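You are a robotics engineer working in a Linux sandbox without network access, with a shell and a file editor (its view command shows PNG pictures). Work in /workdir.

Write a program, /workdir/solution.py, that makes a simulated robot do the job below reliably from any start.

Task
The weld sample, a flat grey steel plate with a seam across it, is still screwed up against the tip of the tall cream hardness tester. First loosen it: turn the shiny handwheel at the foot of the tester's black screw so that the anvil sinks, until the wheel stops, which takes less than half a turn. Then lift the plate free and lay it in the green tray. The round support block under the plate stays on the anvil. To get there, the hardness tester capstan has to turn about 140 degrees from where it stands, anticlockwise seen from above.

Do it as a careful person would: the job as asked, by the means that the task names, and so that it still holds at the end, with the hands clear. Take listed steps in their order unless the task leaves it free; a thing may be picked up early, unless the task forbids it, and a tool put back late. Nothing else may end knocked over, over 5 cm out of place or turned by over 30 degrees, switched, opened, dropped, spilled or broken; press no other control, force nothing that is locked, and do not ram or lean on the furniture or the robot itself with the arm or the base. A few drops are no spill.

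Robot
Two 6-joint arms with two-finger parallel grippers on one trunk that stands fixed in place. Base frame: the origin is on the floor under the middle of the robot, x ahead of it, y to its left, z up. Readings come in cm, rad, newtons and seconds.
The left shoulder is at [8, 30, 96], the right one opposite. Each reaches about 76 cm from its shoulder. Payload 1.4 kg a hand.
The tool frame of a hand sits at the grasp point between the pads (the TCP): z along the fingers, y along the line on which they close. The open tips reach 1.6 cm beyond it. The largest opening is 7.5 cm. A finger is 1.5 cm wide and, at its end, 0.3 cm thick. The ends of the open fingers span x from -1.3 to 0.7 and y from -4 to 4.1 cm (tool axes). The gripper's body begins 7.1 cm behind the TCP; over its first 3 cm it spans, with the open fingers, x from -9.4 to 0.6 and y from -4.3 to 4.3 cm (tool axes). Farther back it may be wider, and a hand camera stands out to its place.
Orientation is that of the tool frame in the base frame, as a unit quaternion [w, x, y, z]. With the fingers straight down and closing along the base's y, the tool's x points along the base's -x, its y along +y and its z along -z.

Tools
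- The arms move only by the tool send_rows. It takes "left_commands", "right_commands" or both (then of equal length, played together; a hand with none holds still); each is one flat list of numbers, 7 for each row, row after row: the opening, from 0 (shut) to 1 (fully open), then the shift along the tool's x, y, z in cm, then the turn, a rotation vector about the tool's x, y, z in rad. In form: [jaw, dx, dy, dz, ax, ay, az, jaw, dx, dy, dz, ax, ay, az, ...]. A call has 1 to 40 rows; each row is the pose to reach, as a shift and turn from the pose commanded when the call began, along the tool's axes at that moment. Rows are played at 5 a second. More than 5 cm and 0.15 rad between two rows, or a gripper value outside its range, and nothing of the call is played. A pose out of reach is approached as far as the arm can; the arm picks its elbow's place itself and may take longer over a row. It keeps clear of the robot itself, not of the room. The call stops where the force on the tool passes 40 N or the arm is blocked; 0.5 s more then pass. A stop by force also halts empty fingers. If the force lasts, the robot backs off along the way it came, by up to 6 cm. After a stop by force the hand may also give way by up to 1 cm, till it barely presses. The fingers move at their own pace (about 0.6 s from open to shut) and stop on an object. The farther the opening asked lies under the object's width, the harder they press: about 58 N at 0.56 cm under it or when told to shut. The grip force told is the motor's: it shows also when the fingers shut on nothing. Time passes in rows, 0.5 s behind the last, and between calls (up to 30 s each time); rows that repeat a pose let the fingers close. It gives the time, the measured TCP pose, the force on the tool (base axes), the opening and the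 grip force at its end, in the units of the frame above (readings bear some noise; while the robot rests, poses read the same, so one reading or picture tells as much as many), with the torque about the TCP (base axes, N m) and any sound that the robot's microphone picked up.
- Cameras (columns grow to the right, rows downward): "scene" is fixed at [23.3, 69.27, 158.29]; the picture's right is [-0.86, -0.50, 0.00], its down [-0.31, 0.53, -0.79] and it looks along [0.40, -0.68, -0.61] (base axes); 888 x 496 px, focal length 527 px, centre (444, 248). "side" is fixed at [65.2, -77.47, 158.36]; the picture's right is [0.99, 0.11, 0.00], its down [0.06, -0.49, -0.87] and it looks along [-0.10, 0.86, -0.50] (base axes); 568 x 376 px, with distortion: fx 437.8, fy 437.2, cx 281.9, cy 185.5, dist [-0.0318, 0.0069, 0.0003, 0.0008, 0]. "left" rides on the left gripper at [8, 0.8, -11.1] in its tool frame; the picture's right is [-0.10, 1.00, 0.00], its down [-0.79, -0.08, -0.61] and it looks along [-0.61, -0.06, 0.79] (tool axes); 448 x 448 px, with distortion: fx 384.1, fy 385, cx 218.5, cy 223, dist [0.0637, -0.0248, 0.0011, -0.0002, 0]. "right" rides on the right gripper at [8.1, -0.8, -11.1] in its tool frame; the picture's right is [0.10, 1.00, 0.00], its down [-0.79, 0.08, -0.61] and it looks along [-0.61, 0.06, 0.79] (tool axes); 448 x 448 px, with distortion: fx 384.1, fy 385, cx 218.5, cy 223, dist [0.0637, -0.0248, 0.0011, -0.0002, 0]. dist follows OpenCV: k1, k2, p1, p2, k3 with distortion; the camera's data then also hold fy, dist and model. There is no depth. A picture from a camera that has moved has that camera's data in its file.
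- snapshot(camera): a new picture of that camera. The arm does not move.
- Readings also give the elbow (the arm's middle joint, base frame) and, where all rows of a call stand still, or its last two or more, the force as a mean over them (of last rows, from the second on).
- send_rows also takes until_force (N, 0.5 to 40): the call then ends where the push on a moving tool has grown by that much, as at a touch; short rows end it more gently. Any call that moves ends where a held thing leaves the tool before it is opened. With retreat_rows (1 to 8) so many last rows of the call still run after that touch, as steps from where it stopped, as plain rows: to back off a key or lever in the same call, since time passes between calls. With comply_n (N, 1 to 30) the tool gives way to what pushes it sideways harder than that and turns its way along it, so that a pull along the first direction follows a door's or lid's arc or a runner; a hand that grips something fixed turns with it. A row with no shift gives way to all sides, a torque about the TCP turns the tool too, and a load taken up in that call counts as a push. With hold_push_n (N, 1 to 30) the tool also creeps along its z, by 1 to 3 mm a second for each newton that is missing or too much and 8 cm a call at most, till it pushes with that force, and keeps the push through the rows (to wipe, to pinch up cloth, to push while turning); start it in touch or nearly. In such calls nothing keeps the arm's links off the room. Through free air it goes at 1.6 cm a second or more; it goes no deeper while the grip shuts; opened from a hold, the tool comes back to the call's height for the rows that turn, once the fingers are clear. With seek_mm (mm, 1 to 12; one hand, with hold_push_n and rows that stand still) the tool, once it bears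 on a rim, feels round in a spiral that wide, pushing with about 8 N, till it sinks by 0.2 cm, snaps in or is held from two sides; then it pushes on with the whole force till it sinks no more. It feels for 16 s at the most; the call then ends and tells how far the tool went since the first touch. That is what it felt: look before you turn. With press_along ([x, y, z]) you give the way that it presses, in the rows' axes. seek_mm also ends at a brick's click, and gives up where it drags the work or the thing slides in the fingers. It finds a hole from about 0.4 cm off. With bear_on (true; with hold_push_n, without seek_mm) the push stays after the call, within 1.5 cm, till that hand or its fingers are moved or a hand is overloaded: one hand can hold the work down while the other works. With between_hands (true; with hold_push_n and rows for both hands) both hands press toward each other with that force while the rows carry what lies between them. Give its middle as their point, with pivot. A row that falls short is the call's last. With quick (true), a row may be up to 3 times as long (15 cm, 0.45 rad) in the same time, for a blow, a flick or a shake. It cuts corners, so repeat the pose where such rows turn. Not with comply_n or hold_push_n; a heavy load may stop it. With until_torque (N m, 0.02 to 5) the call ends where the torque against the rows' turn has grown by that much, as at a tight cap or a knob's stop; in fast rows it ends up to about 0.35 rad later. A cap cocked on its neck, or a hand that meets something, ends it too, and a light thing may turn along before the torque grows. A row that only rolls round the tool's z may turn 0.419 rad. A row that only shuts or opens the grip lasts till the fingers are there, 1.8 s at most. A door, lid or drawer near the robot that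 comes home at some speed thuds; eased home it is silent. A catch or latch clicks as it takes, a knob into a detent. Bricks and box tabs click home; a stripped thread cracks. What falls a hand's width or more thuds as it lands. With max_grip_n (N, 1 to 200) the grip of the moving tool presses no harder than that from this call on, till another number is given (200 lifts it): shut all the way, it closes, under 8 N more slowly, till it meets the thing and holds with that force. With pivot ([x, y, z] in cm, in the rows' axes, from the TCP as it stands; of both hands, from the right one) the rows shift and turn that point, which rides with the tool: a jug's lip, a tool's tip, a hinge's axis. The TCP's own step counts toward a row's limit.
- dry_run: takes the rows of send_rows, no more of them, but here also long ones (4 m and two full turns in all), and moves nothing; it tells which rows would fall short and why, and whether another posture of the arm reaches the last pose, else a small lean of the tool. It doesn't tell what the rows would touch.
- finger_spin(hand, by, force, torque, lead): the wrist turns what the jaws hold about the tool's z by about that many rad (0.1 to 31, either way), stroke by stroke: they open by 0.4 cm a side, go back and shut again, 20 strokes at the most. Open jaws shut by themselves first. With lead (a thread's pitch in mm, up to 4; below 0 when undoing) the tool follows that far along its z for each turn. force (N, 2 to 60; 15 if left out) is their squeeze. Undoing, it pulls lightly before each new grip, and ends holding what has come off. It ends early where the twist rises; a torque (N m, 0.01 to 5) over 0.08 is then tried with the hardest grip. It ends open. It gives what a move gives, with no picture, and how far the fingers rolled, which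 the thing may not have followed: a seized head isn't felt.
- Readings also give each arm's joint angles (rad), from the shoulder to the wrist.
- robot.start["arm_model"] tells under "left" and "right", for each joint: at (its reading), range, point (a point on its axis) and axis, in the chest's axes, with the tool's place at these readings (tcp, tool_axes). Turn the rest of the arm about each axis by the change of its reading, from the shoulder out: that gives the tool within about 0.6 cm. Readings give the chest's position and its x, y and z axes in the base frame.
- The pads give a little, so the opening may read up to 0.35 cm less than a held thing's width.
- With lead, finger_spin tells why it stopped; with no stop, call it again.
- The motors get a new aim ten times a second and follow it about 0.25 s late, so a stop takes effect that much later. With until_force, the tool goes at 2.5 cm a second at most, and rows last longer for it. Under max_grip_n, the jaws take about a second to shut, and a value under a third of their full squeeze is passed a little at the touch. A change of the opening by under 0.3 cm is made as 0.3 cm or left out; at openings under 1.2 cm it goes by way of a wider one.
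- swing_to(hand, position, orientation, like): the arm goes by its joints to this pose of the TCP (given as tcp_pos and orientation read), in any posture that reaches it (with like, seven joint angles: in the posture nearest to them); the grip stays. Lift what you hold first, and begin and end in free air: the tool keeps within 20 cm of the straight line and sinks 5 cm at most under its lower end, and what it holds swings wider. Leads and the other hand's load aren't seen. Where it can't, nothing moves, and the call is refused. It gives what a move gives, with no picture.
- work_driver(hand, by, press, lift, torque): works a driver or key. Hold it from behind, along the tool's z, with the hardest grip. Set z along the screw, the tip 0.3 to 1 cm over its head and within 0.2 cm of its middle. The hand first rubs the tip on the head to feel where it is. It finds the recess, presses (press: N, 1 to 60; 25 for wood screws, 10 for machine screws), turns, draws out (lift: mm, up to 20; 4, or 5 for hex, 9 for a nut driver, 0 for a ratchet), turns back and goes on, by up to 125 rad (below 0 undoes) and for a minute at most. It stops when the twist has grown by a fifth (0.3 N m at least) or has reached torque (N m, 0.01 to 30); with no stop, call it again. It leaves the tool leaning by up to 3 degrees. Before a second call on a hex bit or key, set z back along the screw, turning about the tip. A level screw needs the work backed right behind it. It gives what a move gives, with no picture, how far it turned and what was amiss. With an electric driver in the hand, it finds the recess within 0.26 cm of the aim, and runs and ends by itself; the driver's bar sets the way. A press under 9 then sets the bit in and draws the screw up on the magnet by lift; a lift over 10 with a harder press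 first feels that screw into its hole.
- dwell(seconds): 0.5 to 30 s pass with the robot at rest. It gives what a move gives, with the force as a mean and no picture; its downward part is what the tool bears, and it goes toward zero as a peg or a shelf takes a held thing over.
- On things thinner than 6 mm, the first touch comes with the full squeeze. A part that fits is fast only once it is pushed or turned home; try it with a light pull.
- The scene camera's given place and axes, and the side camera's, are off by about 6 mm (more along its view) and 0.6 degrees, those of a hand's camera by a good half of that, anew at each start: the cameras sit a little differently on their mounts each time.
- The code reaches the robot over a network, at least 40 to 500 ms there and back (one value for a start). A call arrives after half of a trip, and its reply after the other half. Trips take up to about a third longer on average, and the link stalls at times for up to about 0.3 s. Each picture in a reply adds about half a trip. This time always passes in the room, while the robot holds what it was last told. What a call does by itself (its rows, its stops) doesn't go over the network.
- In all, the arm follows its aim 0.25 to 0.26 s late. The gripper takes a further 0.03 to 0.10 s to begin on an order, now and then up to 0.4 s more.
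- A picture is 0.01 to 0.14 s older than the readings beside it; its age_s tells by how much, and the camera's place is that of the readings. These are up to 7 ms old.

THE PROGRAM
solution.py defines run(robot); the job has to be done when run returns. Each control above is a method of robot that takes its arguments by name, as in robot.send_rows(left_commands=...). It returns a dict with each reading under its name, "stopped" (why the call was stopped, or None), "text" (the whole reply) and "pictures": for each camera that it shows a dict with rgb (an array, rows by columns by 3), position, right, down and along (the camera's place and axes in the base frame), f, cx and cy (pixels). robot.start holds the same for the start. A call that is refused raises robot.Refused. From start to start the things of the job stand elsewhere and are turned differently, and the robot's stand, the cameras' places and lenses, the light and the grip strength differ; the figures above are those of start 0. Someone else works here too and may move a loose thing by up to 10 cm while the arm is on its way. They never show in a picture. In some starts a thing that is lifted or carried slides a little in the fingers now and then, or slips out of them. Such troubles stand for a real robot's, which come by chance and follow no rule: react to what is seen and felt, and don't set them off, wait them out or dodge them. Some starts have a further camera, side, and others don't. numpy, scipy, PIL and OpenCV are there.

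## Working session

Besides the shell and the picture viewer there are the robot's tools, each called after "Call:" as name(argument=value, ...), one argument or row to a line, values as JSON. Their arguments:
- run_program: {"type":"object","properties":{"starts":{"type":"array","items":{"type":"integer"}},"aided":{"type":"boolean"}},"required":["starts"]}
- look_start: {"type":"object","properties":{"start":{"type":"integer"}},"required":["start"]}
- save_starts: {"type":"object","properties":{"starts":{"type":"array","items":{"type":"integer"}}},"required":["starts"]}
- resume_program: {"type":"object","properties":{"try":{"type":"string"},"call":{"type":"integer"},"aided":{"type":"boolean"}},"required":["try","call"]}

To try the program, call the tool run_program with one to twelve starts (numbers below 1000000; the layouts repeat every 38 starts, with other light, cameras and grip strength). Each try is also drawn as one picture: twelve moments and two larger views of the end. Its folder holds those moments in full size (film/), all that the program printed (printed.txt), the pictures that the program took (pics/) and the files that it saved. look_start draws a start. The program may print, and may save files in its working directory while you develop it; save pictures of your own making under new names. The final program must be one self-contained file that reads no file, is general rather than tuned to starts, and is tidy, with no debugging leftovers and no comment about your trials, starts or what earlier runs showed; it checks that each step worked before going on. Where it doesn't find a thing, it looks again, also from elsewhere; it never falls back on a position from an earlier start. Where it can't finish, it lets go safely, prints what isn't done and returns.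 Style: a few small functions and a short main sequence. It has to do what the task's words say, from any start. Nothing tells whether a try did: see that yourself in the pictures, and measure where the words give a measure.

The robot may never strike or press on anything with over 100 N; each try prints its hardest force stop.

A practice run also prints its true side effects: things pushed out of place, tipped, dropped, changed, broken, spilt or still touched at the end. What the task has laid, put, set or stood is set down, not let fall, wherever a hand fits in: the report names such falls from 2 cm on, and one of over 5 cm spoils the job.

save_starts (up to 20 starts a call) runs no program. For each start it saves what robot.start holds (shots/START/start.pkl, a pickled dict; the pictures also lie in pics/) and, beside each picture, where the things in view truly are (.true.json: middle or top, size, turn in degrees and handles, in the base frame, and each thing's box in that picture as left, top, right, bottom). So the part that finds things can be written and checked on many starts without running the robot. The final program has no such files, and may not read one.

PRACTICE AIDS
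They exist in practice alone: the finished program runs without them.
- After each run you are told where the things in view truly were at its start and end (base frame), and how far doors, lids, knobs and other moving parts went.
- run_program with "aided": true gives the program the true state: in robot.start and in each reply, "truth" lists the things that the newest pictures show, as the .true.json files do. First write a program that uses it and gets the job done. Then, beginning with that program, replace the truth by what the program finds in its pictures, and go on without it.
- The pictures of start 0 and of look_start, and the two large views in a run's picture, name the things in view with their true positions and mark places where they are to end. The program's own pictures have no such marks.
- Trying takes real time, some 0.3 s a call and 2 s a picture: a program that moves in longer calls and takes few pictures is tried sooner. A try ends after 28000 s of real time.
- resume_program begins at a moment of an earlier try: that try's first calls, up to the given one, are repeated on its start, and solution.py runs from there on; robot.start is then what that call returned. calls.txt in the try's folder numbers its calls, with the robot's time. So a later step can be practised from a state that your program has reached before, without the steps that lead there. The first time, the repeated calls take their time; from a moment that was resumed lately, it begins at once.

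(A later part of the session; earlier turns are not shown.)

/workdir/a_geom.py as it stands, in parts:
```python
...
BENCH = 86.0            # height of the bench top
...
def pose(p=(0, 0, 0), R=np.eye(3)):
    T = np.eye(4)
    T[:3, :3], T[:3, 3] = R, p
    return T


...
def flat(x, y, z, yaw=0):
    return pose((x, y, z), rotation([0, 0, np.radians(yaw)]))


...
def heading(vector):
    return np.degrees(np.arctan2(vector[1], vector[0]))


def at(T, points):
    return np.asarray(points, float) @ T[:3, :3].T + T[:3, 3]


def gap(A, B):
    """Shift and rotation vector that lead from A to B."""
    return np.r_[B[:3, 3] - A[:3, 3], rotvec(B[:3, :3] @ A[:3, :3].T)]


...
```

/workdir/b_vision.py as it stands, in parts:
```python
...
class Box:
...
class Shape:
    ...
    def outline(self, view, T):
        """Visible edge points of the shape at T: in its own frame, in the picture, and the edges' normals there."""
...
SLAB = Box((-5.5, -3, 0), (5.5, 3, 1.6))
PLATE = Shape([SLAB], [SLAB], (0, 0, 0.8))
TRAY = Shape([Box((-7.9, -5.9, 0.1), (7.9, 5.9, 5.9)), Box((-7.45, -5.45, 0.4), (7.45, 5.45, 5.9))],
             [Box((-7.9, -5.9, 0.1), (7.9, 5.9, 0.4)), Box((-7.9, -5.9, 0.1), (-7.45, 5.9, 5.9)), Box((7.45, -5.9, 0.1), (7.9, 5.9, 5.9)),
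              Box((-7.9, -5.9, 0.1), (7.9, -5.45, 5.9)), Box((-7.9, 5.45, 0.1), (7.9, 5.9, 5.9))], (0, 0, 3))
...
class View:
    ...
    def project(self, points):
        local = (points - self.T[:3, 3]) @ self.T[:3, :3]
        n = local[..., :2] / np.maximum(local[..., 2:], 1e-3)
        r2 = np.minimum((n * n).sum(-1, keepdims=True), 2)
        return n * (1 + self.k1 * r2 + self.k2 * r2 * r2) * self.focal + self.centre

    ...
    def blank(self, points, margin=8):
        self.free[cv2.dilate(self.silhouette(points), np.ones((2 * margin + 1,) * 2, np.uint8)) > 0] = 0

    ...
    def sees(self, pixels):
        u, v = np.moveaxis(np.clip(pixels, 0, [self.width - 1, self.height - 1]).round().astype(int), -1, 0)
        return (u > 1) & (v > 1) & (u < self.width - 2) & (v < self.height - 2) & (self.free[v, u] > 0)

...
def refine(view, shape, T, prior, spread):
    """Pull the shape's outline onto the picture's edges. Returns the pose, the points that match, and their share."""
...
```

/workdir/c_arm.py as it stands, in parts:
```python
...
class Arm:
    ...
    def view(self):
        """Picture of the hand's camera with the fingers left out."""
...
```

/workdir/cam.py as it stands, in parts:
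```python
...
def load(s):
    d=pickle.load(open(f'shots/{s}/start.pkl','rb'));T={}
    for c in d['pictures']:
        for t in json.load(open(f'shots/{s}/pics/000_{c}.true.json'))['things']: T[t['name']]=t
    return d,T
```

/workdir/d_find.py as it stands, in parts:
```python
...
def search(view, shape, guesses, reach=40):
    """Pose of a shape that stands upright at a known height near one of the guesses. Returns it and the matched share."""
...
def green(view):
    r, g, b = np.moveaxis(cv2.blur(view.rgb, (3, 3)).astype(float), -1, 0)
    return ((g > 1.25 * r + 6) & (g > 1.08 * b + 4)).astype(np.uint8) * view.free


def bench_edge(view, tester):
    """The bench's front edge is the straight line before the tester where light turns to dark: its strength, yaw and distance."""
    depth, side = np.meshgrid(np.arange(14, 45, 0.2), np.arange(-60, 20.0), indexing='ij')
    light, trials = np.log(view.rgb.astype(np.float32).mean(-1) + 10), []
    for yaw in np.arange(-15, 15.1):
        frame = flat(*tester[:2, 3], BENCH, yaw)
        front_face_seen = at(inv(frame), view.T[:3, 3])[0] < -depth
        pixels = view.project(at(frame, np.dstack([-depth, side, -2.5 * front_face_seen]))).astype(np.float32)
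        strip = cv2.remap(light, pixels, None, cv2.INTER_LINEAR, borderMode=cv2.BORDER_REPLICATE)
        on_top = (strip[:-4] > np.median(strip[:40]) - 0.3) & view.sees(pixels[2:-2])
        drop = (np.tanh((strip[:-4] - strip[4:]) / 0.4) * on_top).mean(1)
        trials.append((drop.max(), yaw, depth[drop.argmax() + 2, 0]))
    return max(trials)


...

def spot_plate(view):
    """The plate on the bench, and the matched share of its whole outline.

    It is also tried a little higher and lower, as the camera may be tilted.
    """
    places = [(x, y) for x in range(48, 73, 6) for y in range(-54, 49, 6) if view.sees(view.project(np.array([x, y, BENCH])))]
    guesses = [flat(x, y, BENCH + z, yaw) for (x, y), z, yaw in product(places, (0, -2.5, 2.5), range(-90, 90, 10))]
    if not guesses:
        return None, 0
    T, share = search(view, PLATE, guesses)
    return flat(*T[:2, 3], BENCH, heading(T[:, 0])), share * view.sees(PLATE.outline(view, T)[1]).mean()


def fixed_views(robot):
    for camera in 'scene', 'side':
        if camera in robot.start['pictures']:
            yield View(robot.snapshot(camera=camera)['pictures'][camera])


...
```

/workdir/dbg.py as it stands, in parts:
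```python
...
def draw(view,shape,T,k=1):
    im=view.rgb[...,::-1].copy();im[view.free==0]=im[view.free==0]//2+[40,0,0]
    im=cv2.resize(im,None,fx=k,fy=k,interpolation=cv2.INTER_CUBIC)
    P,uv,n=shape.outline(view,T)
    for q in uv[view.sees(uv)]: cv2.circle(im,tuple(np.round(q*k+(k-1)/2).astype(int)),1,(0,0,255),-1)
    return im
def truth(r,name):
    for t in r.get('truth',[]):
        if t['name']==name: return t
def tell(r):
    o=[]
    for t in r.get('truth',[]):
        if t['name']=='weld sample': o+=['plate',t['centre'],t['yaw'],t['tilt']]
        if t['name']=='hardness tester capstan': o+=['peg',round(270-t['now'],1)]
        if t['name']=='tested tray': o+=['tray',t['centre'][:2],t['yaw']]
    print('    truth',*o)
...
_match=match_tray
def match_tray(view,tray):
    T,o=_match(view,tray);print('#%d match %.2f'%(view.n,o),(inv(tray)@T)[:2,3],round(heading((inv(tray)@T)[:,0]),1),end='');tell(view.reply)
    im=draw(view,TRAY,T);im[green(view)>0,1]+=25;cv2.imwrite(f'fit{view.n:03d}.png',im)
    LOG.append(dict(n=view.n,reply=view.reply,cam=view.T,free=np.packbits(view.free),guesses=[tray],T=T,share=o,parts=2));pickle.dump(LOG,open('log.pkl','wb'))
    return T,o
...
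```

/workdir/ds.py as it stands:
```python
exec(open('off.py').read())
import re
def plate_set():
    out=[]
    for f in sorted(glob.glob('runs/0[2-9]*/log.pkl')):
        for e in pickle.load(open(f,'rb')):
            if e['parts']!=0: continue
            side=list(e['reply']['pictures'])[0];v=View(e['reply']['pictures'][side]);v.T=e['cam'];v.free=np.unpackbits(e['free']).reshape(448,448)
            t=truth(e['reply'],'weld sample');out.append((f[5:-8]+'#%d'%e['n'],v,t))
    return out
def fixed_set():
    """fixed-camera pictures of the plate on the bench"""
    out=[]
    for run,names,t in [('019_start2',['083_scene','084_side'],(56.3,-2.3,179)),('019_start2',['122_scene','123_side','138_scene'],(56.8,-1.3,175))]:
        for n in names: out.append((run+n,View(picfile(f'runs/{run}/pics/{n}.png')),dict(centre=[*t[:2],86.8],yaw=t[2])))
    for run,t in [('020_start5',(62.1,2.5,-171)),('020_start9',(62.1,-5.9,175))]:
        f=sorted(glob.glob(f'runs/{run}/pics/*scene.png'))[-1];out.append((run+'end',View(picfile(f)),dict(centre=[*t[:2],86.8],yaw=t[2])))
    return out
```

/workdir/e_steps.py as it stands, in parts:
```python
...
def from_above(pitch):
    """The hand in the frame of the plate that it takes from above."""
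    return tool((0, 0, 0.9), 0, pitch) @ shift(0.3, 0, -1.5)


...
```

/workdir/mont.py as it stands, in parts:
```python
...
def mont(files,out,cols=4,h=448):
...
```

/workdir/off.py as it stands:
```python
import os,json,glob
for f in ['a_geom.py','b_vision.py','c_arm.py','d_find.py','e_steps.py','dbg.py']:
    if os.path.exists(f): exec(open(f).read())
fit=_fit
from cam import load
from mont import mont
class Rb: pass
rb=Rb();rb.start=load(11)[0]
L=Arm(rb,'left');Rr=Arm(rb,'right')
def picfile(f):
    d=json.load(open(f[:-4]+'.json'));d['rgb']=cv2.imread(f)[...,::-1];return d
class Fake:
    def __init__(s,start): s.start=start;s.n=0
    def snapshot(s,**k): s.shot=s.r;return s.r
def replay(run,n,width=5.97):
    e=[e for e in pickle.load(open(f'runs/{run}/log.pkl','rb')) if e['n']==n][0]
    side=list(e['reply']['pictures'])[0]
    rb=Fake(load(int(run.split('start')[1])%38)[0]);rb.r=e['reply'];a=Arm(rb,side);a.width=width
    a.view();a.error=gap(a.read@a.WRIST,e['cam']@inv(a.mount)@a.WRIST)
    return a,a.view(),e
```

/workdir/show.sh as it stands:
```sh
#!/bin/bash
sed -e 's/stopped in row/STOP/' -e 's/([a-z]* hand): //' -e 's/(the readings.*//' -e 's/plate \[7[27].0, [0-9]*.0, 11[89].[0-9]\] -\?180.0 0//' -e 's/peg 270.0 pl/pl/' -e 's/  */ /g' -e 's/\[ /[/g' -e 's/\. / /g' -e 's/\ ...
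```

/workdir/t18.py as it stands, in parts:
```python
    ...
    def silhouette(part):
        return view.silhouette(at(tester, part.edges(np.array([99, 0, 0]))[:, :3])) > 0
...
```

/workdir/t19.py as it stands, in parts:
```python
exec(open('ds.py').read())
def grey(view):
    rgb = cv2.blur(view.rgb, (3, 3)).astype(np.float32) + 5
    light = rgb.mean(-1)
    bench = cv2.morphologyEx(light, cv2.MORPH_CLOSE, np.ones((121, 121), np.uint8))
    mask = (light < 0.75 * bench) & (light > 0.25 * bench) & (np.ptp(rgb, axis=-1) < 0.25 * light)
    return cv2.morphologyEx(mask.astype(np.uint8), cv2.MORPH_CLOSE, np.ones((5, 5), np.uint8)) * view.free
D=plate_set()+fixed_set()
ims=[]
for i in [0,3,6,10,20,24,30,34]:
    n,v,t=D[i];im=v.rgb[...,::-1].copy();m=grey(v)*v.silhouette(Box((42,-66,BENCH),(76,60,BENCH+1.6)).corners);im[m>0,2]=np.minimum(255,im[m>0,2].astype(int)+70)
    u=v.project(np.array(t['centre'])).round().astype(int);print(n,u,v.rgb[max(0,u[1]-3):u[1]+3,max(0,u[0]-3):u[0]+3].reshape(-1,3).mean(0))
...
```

View /workdir/m.png

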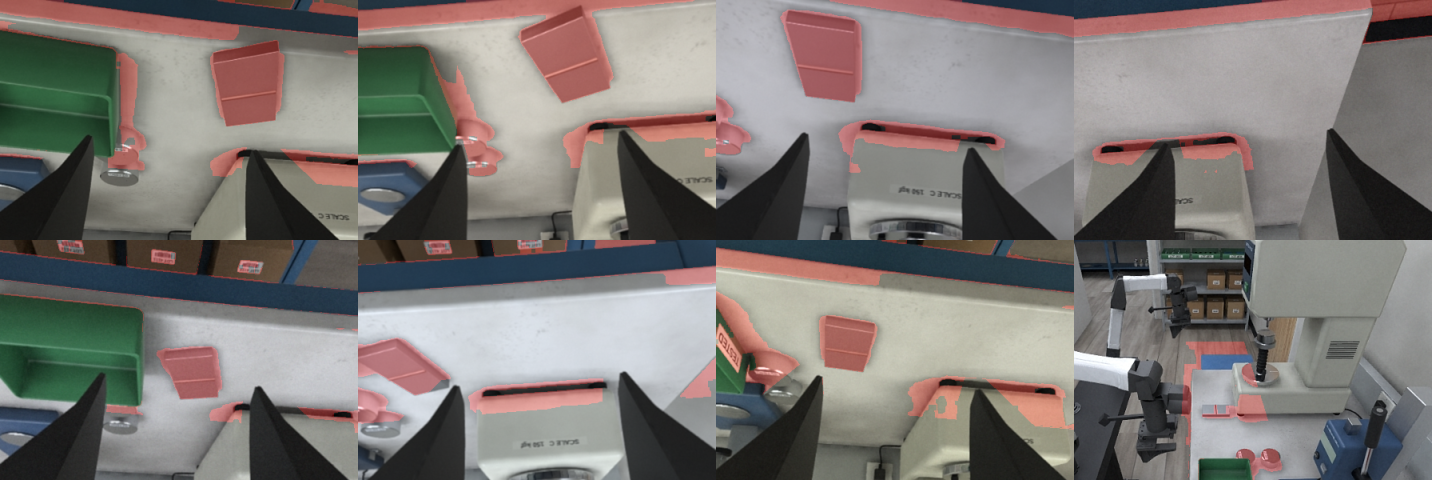

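```bash
cd /workdir && python3 - <<'EOF'
s=open('d_find.py').read()
a=s.index('def spot_plate'); b=s.index('def fixed_views')
s=s[:a]+'''def spot_plate(view):
    """The plate is a grey oblong on the bench with edges that fit. Returns its pose and the matched share."""
    patch = grey(view) * view.silhouette(Box((42, -66, BENCH), (76, 60, BENCH + 1.6)).corners)
    grid, oblongs = np.dstack(np.meshgrid(*[np.arange(-65, 65, 0.5)] * 2, 0.8)), []
    for yaw in range(-90, 90, 10):
        points = at(flat(58, 0, BENCH, yaw), grid)
        from_top = cv2.remap(patch.astype(np.float32), view.project(points).astype(np.float32), None, cv2.INTER_LINEAR)
        score = cv2.blur(from_top, (22, 12)) - cv2.blur(from_top, (34, 24))
        oblongs.append((score.max(), flat(*points.reshape(-1, 3)[score.argmax(), :2], BENCH, yaw)))
    T, share = fit(view, PLATE, [T for _, T in sorted(oblongs, key=lambda oblong: -oblong[0])[:5]], 20)
    inside = view.silhouette(at(T, SLAB.corners)) > 0
    seen = view.sees(PLATE.outline(view, T)[1]).mean() * np.count_nonzero(patch[inside]) / (np.count_nonzero(inside) + 1)
    return flat(*T[:2, 3], BENCH, heading(T[:, 0])), share * seen


'''+s[b:]
s=s.replace('''def bench_edge(''','''def grey(view):
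    """Pixels without colour that are darker than the bench around them, but not black."""
    rgb = cv2.blur(view.rgb, (3, 3)).astype(np.float32) + 5
    light = rgb.mean(-1)
    bench = cv2.morphologyEx(light, cv2.MORPH_CLOSE, np.ones((121, 121), np.uint8))
    mask = (light < 0.75 * bench) & (light > 0.2 * bench) & (np.ptp(rgb, axis=-1) < 0.25 * light)
    return cv2.morphologyEx(mask.astype(np.uint8), cv2.MORPH_CLOSE, np.ones((5, 5), np.uint8)) * view.free


def bench_edge(''')
open('d_find.py','w').write(s)
EOF
cat > t20.py <<'EOF'
exec(open('ds.py').read())
import time
D=plate_set()+fixed_set();t0=time.time();ims=[]
for n,v,t in D:
    T,s=spot_plate(v)
    if not t: print(n,'none %.2f'%s);continue
    d=T[:2,3]-t['centre'][:2];a=(heading(T[:,0])-t['yaw']+90)%180-90
    inv_=v.sees(v.project(at(flat(*t['centre'][:2],BENCH,t['yaw']),SLAB.corners))).mean()
    print(n[4:],'%.2f'%s,d.round(1),round(a),'vis %.1f'%inv_,'' if norm(d)<4.5 and abs(a)<12 else 'BAD',end=' | ')
print((time.time()-t0)/len(D))
EOF
python3 t20.py
```

```text
start10#79 0.96 [ 1.3 -0.5] -2 vis 1.0  | start10#77 0.13 [17.7  5.4] 37 vis 0.2 BAD | start10#75 0.12 [  5.7 -35.2] 62 vis 0.0 BAD | start10#86 0.66 [0.4 0.7] -1 vis 1.0  | start10#84 0.71 [0.  0.4] -2 vis 0.8  | start10#82 0.43 [22.3 19.1] 68 vis 0.2 BAD | start2#67 0.67 [-0.8 -0.6] -1 vis 1.0  | start2#65 0.77 [0.  0.1] -1 vis 1.0  | start2#63 0.26 [ 17.6 -19.3] -2 vis 0.5 BAD | start2#74 0.78 [ 0.5 -1.4] -1 vis 1.0  | start2#72 0.21 [15.5 18.3] 90 vis 0.0 BAD | start2#70 0.07 [13.3 14.7] 80 vis 0.0 BAD | start2#89 0.75 [-0.6 -0.6] -2 vis 1.0  | start2#87 0.75 [0.1 0. ] -1 vis 1.0  | start2#85 0.16 [-0.3 -0.2] 7 vis 0.5  | start2#96 0.82 [ 0.5 -1.3] -1 vis 1.0  | start2#123 0.78 [-0.5 -0.6] -2 vis 1.0  | start2#121 0.77 [0.  0.1] -2 vis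 1.0  | start2#119 0.17 [-0.2 -0.1] 6 vis 0.5  | start2#130 0.79 [ 0.5 -1.3] -1 vis 1.0  | start5#67 0.80 [1.9 0.1] -1 vis 1.0  | start5#65 0.43 [2.1 0.1] -1 vis 0.8  | start5#63 0.07 [ -0.5 -41.7] 69 vis 0.2 BAD | start5#74 0.52 [-2.5 -1.2] -4 vis 1.0  | start5#72 0.58 [-0.6 -1.5] -4 vis 0.6  | start5#70 0.20 [14.4 22.3] 72 vis 0.2 BAD | start5#104 0.97 [ 1.6 -0.1] 0 vis 1.0  | start9#67 0.90 [-0.4 -2.1] -2 vis 1.0  | start9#95 0.68 [-0.6 -2.2] -2 vis 1.0  | start9#124 0.91 [-0.4 -2.2] -2 vis 1.0  | start9#168 0.92 [-0.3 -2.2] -2 vis 1.0  | start9#166 0.58 [-3.5 -2.4] 1 vis 0.8  | start9#164 0.21 [-2.9 -1.7] 6 vis 0.8  | start2083_scene 0.30 [12.1 10.4] -9 vis 1.0 BAD | start2084_side 0.48 [17.5 27.7] 90 vis 1.0 BAD | start2122_scene 0.39 [-5.4 48.3] -85 vis 1.0 BAD | start2123_side 0.00 [25.  32.5] 81 vis 1.0 BAD | start2138_scene 0.33 [11.4  9. ] -7 vis 1.0 BAD | start5end 0.90 [-0.1  1.3] 0 vis 1.0  | start9end 0.45 [ 8.8 23.5] -66 vis 1.0 BAD | 0.45326695442199705
```

```bash
cd /workdir && python3 - <<'EOF'
s=open('d_find.py').read()
a=s.index('def spot_plate'); b=s.index('def fixed_views')
s=s[:a]+'''def best_oblong(view, patch):
    """The place on the bench at which the patch, seen from above, is most like the plate."""
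    grid, trials = np.dstack(np.meshgrid(*[np.arange(-65, 65, 0.5)] * 2, 0.8)), []
    for yaw in range(-90, 90, 10):
        points = at(flat(58, 0, BENCH, yaw), grid)
        from_top = cv2.remap(patch.astype(np.float32), view.project(points).astype(np.float32), None, cv2.INTER_LINEAR)
        score = cv2.blur(from_top, (22, 12)) - cv2.blur(from_top, (34, 24))
        trials.append((score.max(), yaw, *points.reshape(-1, 3)[score.argmax(), :2]))
    _, yaw, x, y = max(trials)
    return flat(x, y, BENCH, yaw)


def spot_plate(view):
    """The plate is the grey oblong on the bench whose edges fit best. Returns its pose and the matched share."""
    patch, trials = grey(view), []
    untried = patch * view.silhouette(Box((42, -66, BENCH), (76, 60, BENCH + 1.6)).corners)
    for _ in range(3):
        guess = best_oblong(view, untried)
        untried[view.silhouette(at(guess, SLAB.corners)) > 0] = 0
        T, share = fit(view, PLATE, [guess @ flat(0, 0, 0, yaw) for yaw in (0, -12, 12)], 20)
        inside = view.silhouette(at(T, SLAB.corners)) > 0
        share *= view.sees(PLATE.outline(view, T)[1]).mean() * np.count_nonzero(patch[inside]) / (np.count_nonzero(inside) + 1)
        trials.append((flat(*T[:2, 3], BENCH, heading(T[:, 0])), share))
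    return max(trials, key=lambda trial: trial[1])


'''+s[b:]
open('d_find.py','w').write(s)
EOF
python3 t20.py | sed -e 's/vis //g' -e 's/start//g'
cat > t21.py <<'EOF'
exec(open('ds.py').read())
ims=[]
for f in sorted(glob.glob('runs/01[79]*/log.pkl')+glob.glob('runs/02*/log.pkl')):
    run=f[5:-8];txt=open(f[:-7]+'printed.txt').read()
    for e in pickle.load(open(f,'rb')):
        if e['parts']!=2 or not re.search(r'#%d match[^\n]*\n(FOUND[^\n]*\n)?sight'%e['n'],txt): continue
        pitch=int(re.findall(r'PLAN (?:\d+ )?\w+ (\d+)',txt[:txt.index('#%d match'%e['n'])])[-1])
        a,v,e=replay(run,e['n']);g=a.T@inv(from_above(pitch))
        T,s=fit(v,PLATE,[g]);d=gap(np.eye(4),inv(g)@T)
        print(run,e['n'],pitch,'%.2f'%s,d[:3],np.degrees(d[3:]))
        ims.append(draw(v,PLATE,T)[:260])
mont(ims[:20],'m.png',5,170)
EOF
python3 t21.py
```

```text
10#79 0.96 [ 1.3 -0.5] -2 1.0  | 10#77 0.13 [ 24.1 -18. ] 68 0.2 BAD | 10#75 0.12 [  8.4 -38.8] 76 0.0 BAD | 10#86 0.66 [0.4 0.7] -1 1.0  | 10#84 0.71 [0.  0.4] -2 0.8  | 10#82 0.43 [22.3 19.1] 68 0.2 BAD | 2#67 0.67 [-0.8 -0.6] -1 1.0  | 2#65 0.77 [0.  0.1] -1 1.0  | 2#63 0.30 [ 17.6 -19.2] -2 0.5 BAD | 2#74 0.78 [ 0.5 -1.4] -1 1.0  | 2#72 0.21 [15.5 18.3] 90 0.0 BAD | 2#70 0.10 [-4.8 51.2] 90 0.0 BAD | 2#89 0.75 [-0.6 -0.6] -2 1.0  | 2#87 0.75 [0.1 0. ] -1 1.0  | 2#85 0.29 [ 17.5 -19.2] -2 0.5 BAD | 2#96 0.82 [ 0.5 -1.3] -1 1.0  | 2#123 0.78 [-0.5 -0.6] -2 1.0  | 2#121 0.77 [0.  0.1] -2 1.0  | 2#119 0.29 [ 17.7 -19. ] -2 0.5 BAD | 2#130 0.79 [ 0.5 -1.3] -1 1.0  | 5#67 0.80 [1.9 0.1] -1 1.0  | 5#65 0.42 [2.1 0.1] -1 0.8  | 5#63 0.09 [11.4  5.3] -7 0.2 BAD | 5#74 0.36 [-1.2 -3.7] 86 1.0 BAD | 5#72 0.56 [-0.5 -1.6] -4 0.6  | 5#70 0.31 [12.8 24.9] -19 0.2 BAD | 5#104 0.97 [ 1.6 -0.1] 0 1.0  | 9#67 0.90 [-0.4 -2.1] -2 1.0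  | 9#95 0.68 [-0.6 -2.2] -2 1.0  | 9#124 0.80 [-0.7 -2.2] -2 1.0  | 9#168 0.81 [-0.5 -2.1] -2 1.0  | 9#166 0.44 [-5.1 -2.5] -2 0.8 BAD | 9#164 0.13 [ 10.5 -15.2] 1 0.8 BAD | 2083_scene 0.33 [12.  10.6] -11 1.0 BAD | 2084_side 0.53 [17.5 27.7] 90 1.0 BAD | 2122_scene 0.39 [-5.1 48.9] -85 1.0 BAD | 2123_side 0.49 [16.9 26.4] -87 1.0 BAD | 2138_scene 0.35 [13.4 18.3] 51 1.0 BAD | 5end 0.90 [-0.1  1.3] 0 1.0  | 9end 0.21 [11.8 14.8] -74 1.0 BAD | 1.115000194311142
017_start39 80 60 0.61 [1.5 0.7 0.3] [ 1.8 -3.6  2.4]
017_start39 82 60 0.66 [1.5 0.7 0.3] [ 1.9 -2.8  2.7]
017_start48 56 55 0.77 [ 1.7 -0.  -0.8] [-1.2 -2.2 -2.3]
017_start50 46 50 0.56 [ 0.7  0.6 -0.8] [-0.3  0.5 -0.7]
017_start51 71 50 0.66 [ 1.2 -0.2 -0.9] [-0.   0.3  0.7]
019_start0 65 45 0.66 [ 1.2  1.1 -1.3] [1.5 3.2 1.7]
019_start0 67 45 0.66 [ 1.1  1.1 -1.3] [1.8 3.2 2.7]
019_start0 69 45 0.63 [ 1.1  1.1 -1.3] [1.5 3.3 1.6]
019_start3 104 45 0.64 [ 1.7 -1.  -1.8] [-0.5  5.3 -1.3]
019_start39 64 60 0.73 [ 0.7  0.3 -0.4] [ 0.6 -1.8  0.7]
019_start50 83 50 0.47 [ 0.8 -0.2 -1.7] [-0.5  2.4 -0.2]
019_start50 85 50 0.42 [-0.2 -1.1 -3.3] [-0.9  8.9 -1.2]
019_start51 86 55 0.69 [-0.6 -0.  -0.1] [-0.1  0.7  0.1]
020_start10 104 55 0.72 [ 0.7  0.1 -1. ] [-1.5 -1.5 -2.1]
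020_start11 66 60 0.66 [ 0.9  0.2 -0.4] [ 0.  -0.9 -0.8]
020_start2 143 60 0.53 [ 1.1  0.4 -1.7] [-1.4  1.6 -2.1]
020_start6 85 60 0.70 [1.4 0.2 0.4] [-1.6 -2.9 -2.1]
020_start7 67 60 0.62 [ 0.7 -0.  -0.2] [-0.2 -0.6  0.1]
020_start7 69 60 0.65 [ 0.4  0.  -0.2] [-0.3 -1.3  0.2]
020_start8 63 60 0.86 [ 1.4 -0.6 -0.3] [-0.7 -2.2 -0.8]
020_start9 143 50 0.63 [ 1.4 -0.3 -2.7] [-1.6  6.9 -0.7]
020_start9 145 50 0.62 [ 1.4  1.8 -2.7] [0.6 6.9 3.7]
020_start9 148 50 0.64 [ 1.5 -0.3 -2.7] [-1.7  6.9 -0.8]
020_start9 150 50 0.60 [ 1.4  1.8 -2.7] [0.5 6.8 3.7]
```

View /workdir/m.png

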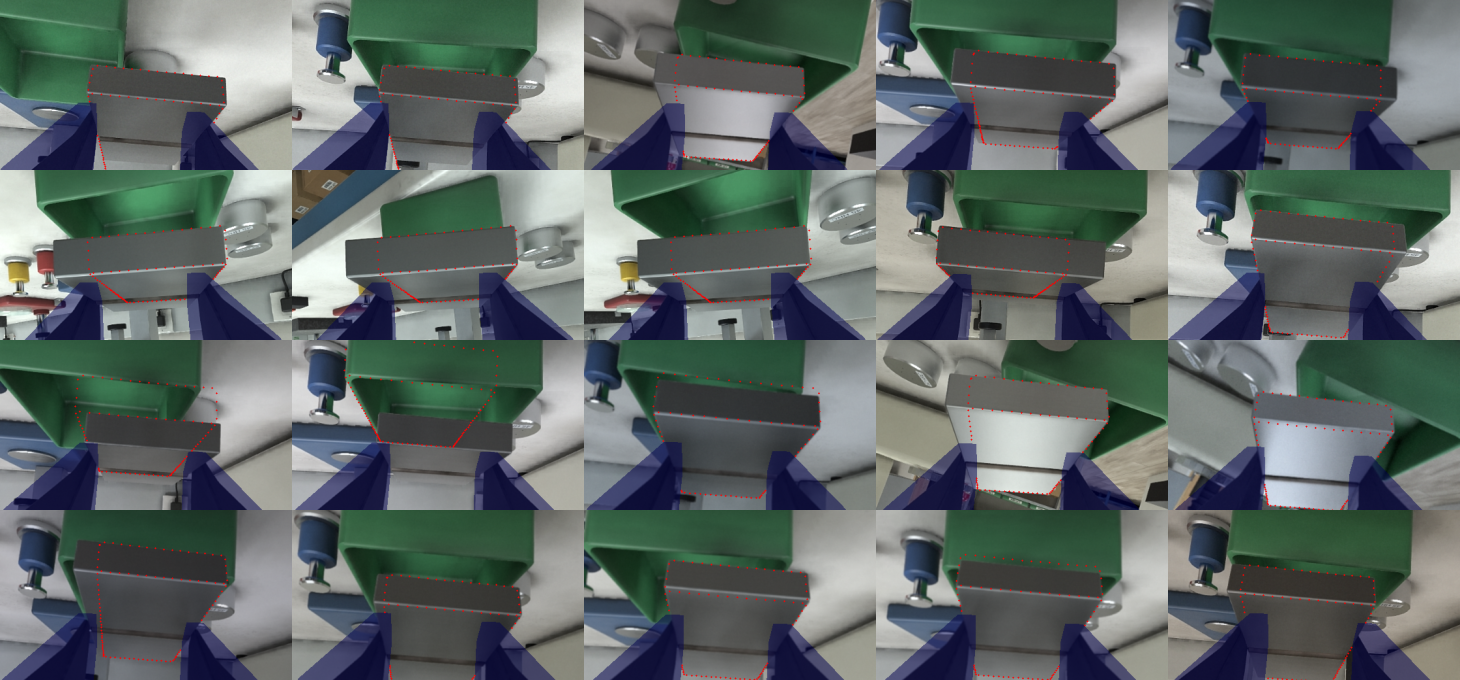

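```bash
cd /workdir && cat > t22.py <<'EOF'
exec(open('ds.py').read())
ims=[]
for f in sorted(glob.glob('runs/01[79]*/log.pkl')+glob.glob('runs/02*/log.pkl')):
    run=f[5:-8];txt=open(f[:-7]+'printed.txt').read()
    for e in pickle.load(open(f,'rb')):
        if e['parts']!=2 or not re.search(r'#%d match[^\n]*\n(FOUND[^\n]*\n)?sight'%e['n'],txt): continue
        pitch=int(re.findall(r'PLAN (?:\d+ )?\w+ (\d+)',txt[:txt.index('#%d match'%e['n'])])[-1])
        a,v,e=replay(run,e['n']);g=a.T@inv(from_above(pitch));tray=e['guesses'][0]
        shown=cv2.erode(green(v),np.ones((7,7),np.uint8))
        v.blank(at(g,Box((-6.5,-3.2,-1),(6,3.2,2)).corners),10);v.free|=shown
        S,o=_match(v,tray)
        T,m,sh=refine(v,TRAY,S,pose(S[:3,3],tray[:3,:3]),[2,2,1,.05,.05,.05])
        # where the tray lies relative to the hand, against the plate's true offset
        t=truth(e['reply'],'weld sample');tt=truth(e['reply'],'tested tray')
        rel=(inv(T)@g)[:3,3]+[0,0,0];true=at(inv(flat(*tt['centre'][:2],BENCH,heading(T[:,0])+(tt['yaw']-heading(T[:,0])+90)%180-90)),np.array(t['centre'])-[0,0,.8]) if t and tt else rel*np.nan
        print(run[1:],e['n'],'old',(inv(tray)@e['T'])[:2,3],'%.2f'%e['share'],'new',(inv(tray)@S)[:2,3],round(heading((inv(tray)@S)[:,0])),'%.2f'%o,'ref',(inv(tray)@T)[:3,3],round(heading((inv(tray)@T)[:,0])),'%.2f'%sh,'err',rel-true)
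        ims.append(draw(v,TRAY,T)[:200])
mont(ims[4:],'m.png',5,130)
EOF
python3 t22.py | sed -e 's/  */ /g' -e 's/\[ /[/g'
```

```text
17_start39 80 old [-1.3 -8.3] 0.97 new [-0.9 -7.4] -9 0.98 ref [-1.1 -8. 0. ] -3 0.47 err [-0.6 -0.1 -0.4]
17_start39 82 old [0.6 0. ] 0.96 new [0.7 -0. ] -1 0.97 ref [0.3 0.4 0.2] 3 0.42 err [-0.7 -0.6 -0.4]
17_start48 56 old [0.1 -1. ] 0.97 new [0.1 -1. ] -4 0.97 ref [0.3 -1.4 -0.1] -1 0.51 err [-0.1 -0.3 -0.3]
17_start50 46 old [0.3 0. ] 0.94 new [0.3 0. ] 8 0.95 ref [0.4 -0.5 0. ] 2 0.66 err [0.3 -0.1 0.5]
17_start51 71 old [0.7 0.1] 0.96 new [0.7 0.1] 11 0.97 ref [1.2 -0.9 0. ] 1 0.33 err [-0. -0.1 0.4]
19_start0 65 old [-9. 0.] 0.94 new [0.6 0. ] 5 0.95 ref [0.6 -0.3 0.3] 4 0.47 err [1. -0.2 0.6]
19_start0 67 old [9.8 0.6] 0.85 new [9.8 0.6] 1 0.90 ref [9.6 0.6 -0.1] 0 0.24 err [0.7 -2.3 0.8]
19_start0 69 old [0.3 -0. ] 0.92 new [0.3 -0. ] 1 0.93 ref [-0. 0. 0.3] 1 0.16 err [0.6 -0.9 0.5]
19_start3 104 old [0.4 2.8] 0.96 new [-0.1 1. ] -5 0.97 ref [-0.1 1.3 -0.1] -1 0.40 err [0.8 0.3 0.5]
19_start39 64 old [-0.7 2.2] 0.94 new [-0.8 2.9] 14 0.96 ref [0.5 2.4 -0.4] 2 0.32 err [-0.9 -0.9 0.6]
19_start50 83 old [-0.4 -3.7] 0.97 new [-0.4 -3.7] -3 0.98 ref [-0.3 -3.7 0.1] -2 0.56 err [-1.4 -0.1 0.6]
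19_start50 85 old [0.3 0. ] 0.96 new [0.6 -0. ] -1 0.97 ref [-0.2 0.1 0.4] 1 0.51 err [-0.9 0.1 0.3]
19_start51 86 old [1.3 -1.7] 0.94 new [1.3 -1.7] -2 0.96 ref [1.2 -1.7 0.2] -2 0.54 err [0.7 -0.1 0.1]
20_start10 104 old [0.9 2.7] 0.93 new [0.3 2.7] 0 0.96 ref [0.6 2.7 -0.3] 0 0.61 err [0.8 0.1 0.2]
20_start11 66 old [0. -3.] 0.96 new [-0. -2.7] 9 0.97 ref [-0.4 -2.7 -0.4] 3 0.17 err [0.8 0.8 0.3]
20_start2 143 old [1.8 -0. ] 0.93 new [1.8 -0. ] 0 0.95 ref [1.6 0. 0.2] 0 0.50 err [-0. 0.1 1.3]
20_start6 85 old [0.4 0. ] 0.95 new [0.4 0. ] 4 0.96 ref [0.6 -0.3 0.1] 1 0.40 err [-0.5 0.1 -0.6]
20_start7 67 old [-1.8 -3.3] 0.94 new [-1.5 -3.3] -1 0.94 ref [-1.8 -3.2 0.3] 0 0.21 err [1. 0.8 0.2]
20_start7 69 old [1.5 0. ] 0.95 new [1.5 0. ] -5 0.97 ref [1.7 0.4 0.2] 0 0.45 err [-0.8 0.1 0.2]
20_start8 63 old [1.2 0. ] 0.95 new [1.5 0. ] 0 0.97 ref [1.3 0. 0. ] 1 0.35 err [-0.6 0.7 -0.3]
20_start9 143 old [-6.1 -2.6] 0.84 new [-0.6 -3. ] -4 0.96 ref [-0.4 -2.9 0.1] -3 0.40 err [0.7 -0.5 1. ]
20_start9 145 old [5.9 -0.7] 0.47 new [6.3 0.3] 0 0.95 ref [6.1 0.2 0.1] 0 0.00 err [0.3 -0.1 0.9]
20_start9 148 old [-3.6 -2.2] 0.86 new [-0.7 -2.9] -6 0.95 ref [-0.7 -2.6 0.2] -2 0.31 err [0.9 -0.3 0.9]
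20_start9 150 old [3.1 -0.3] 0.57 new [3.7 0. ] 1 0.95 ref [3.3 -0.1 0. ] 0 0.58 err [0.6 -0.3 1.1]
```

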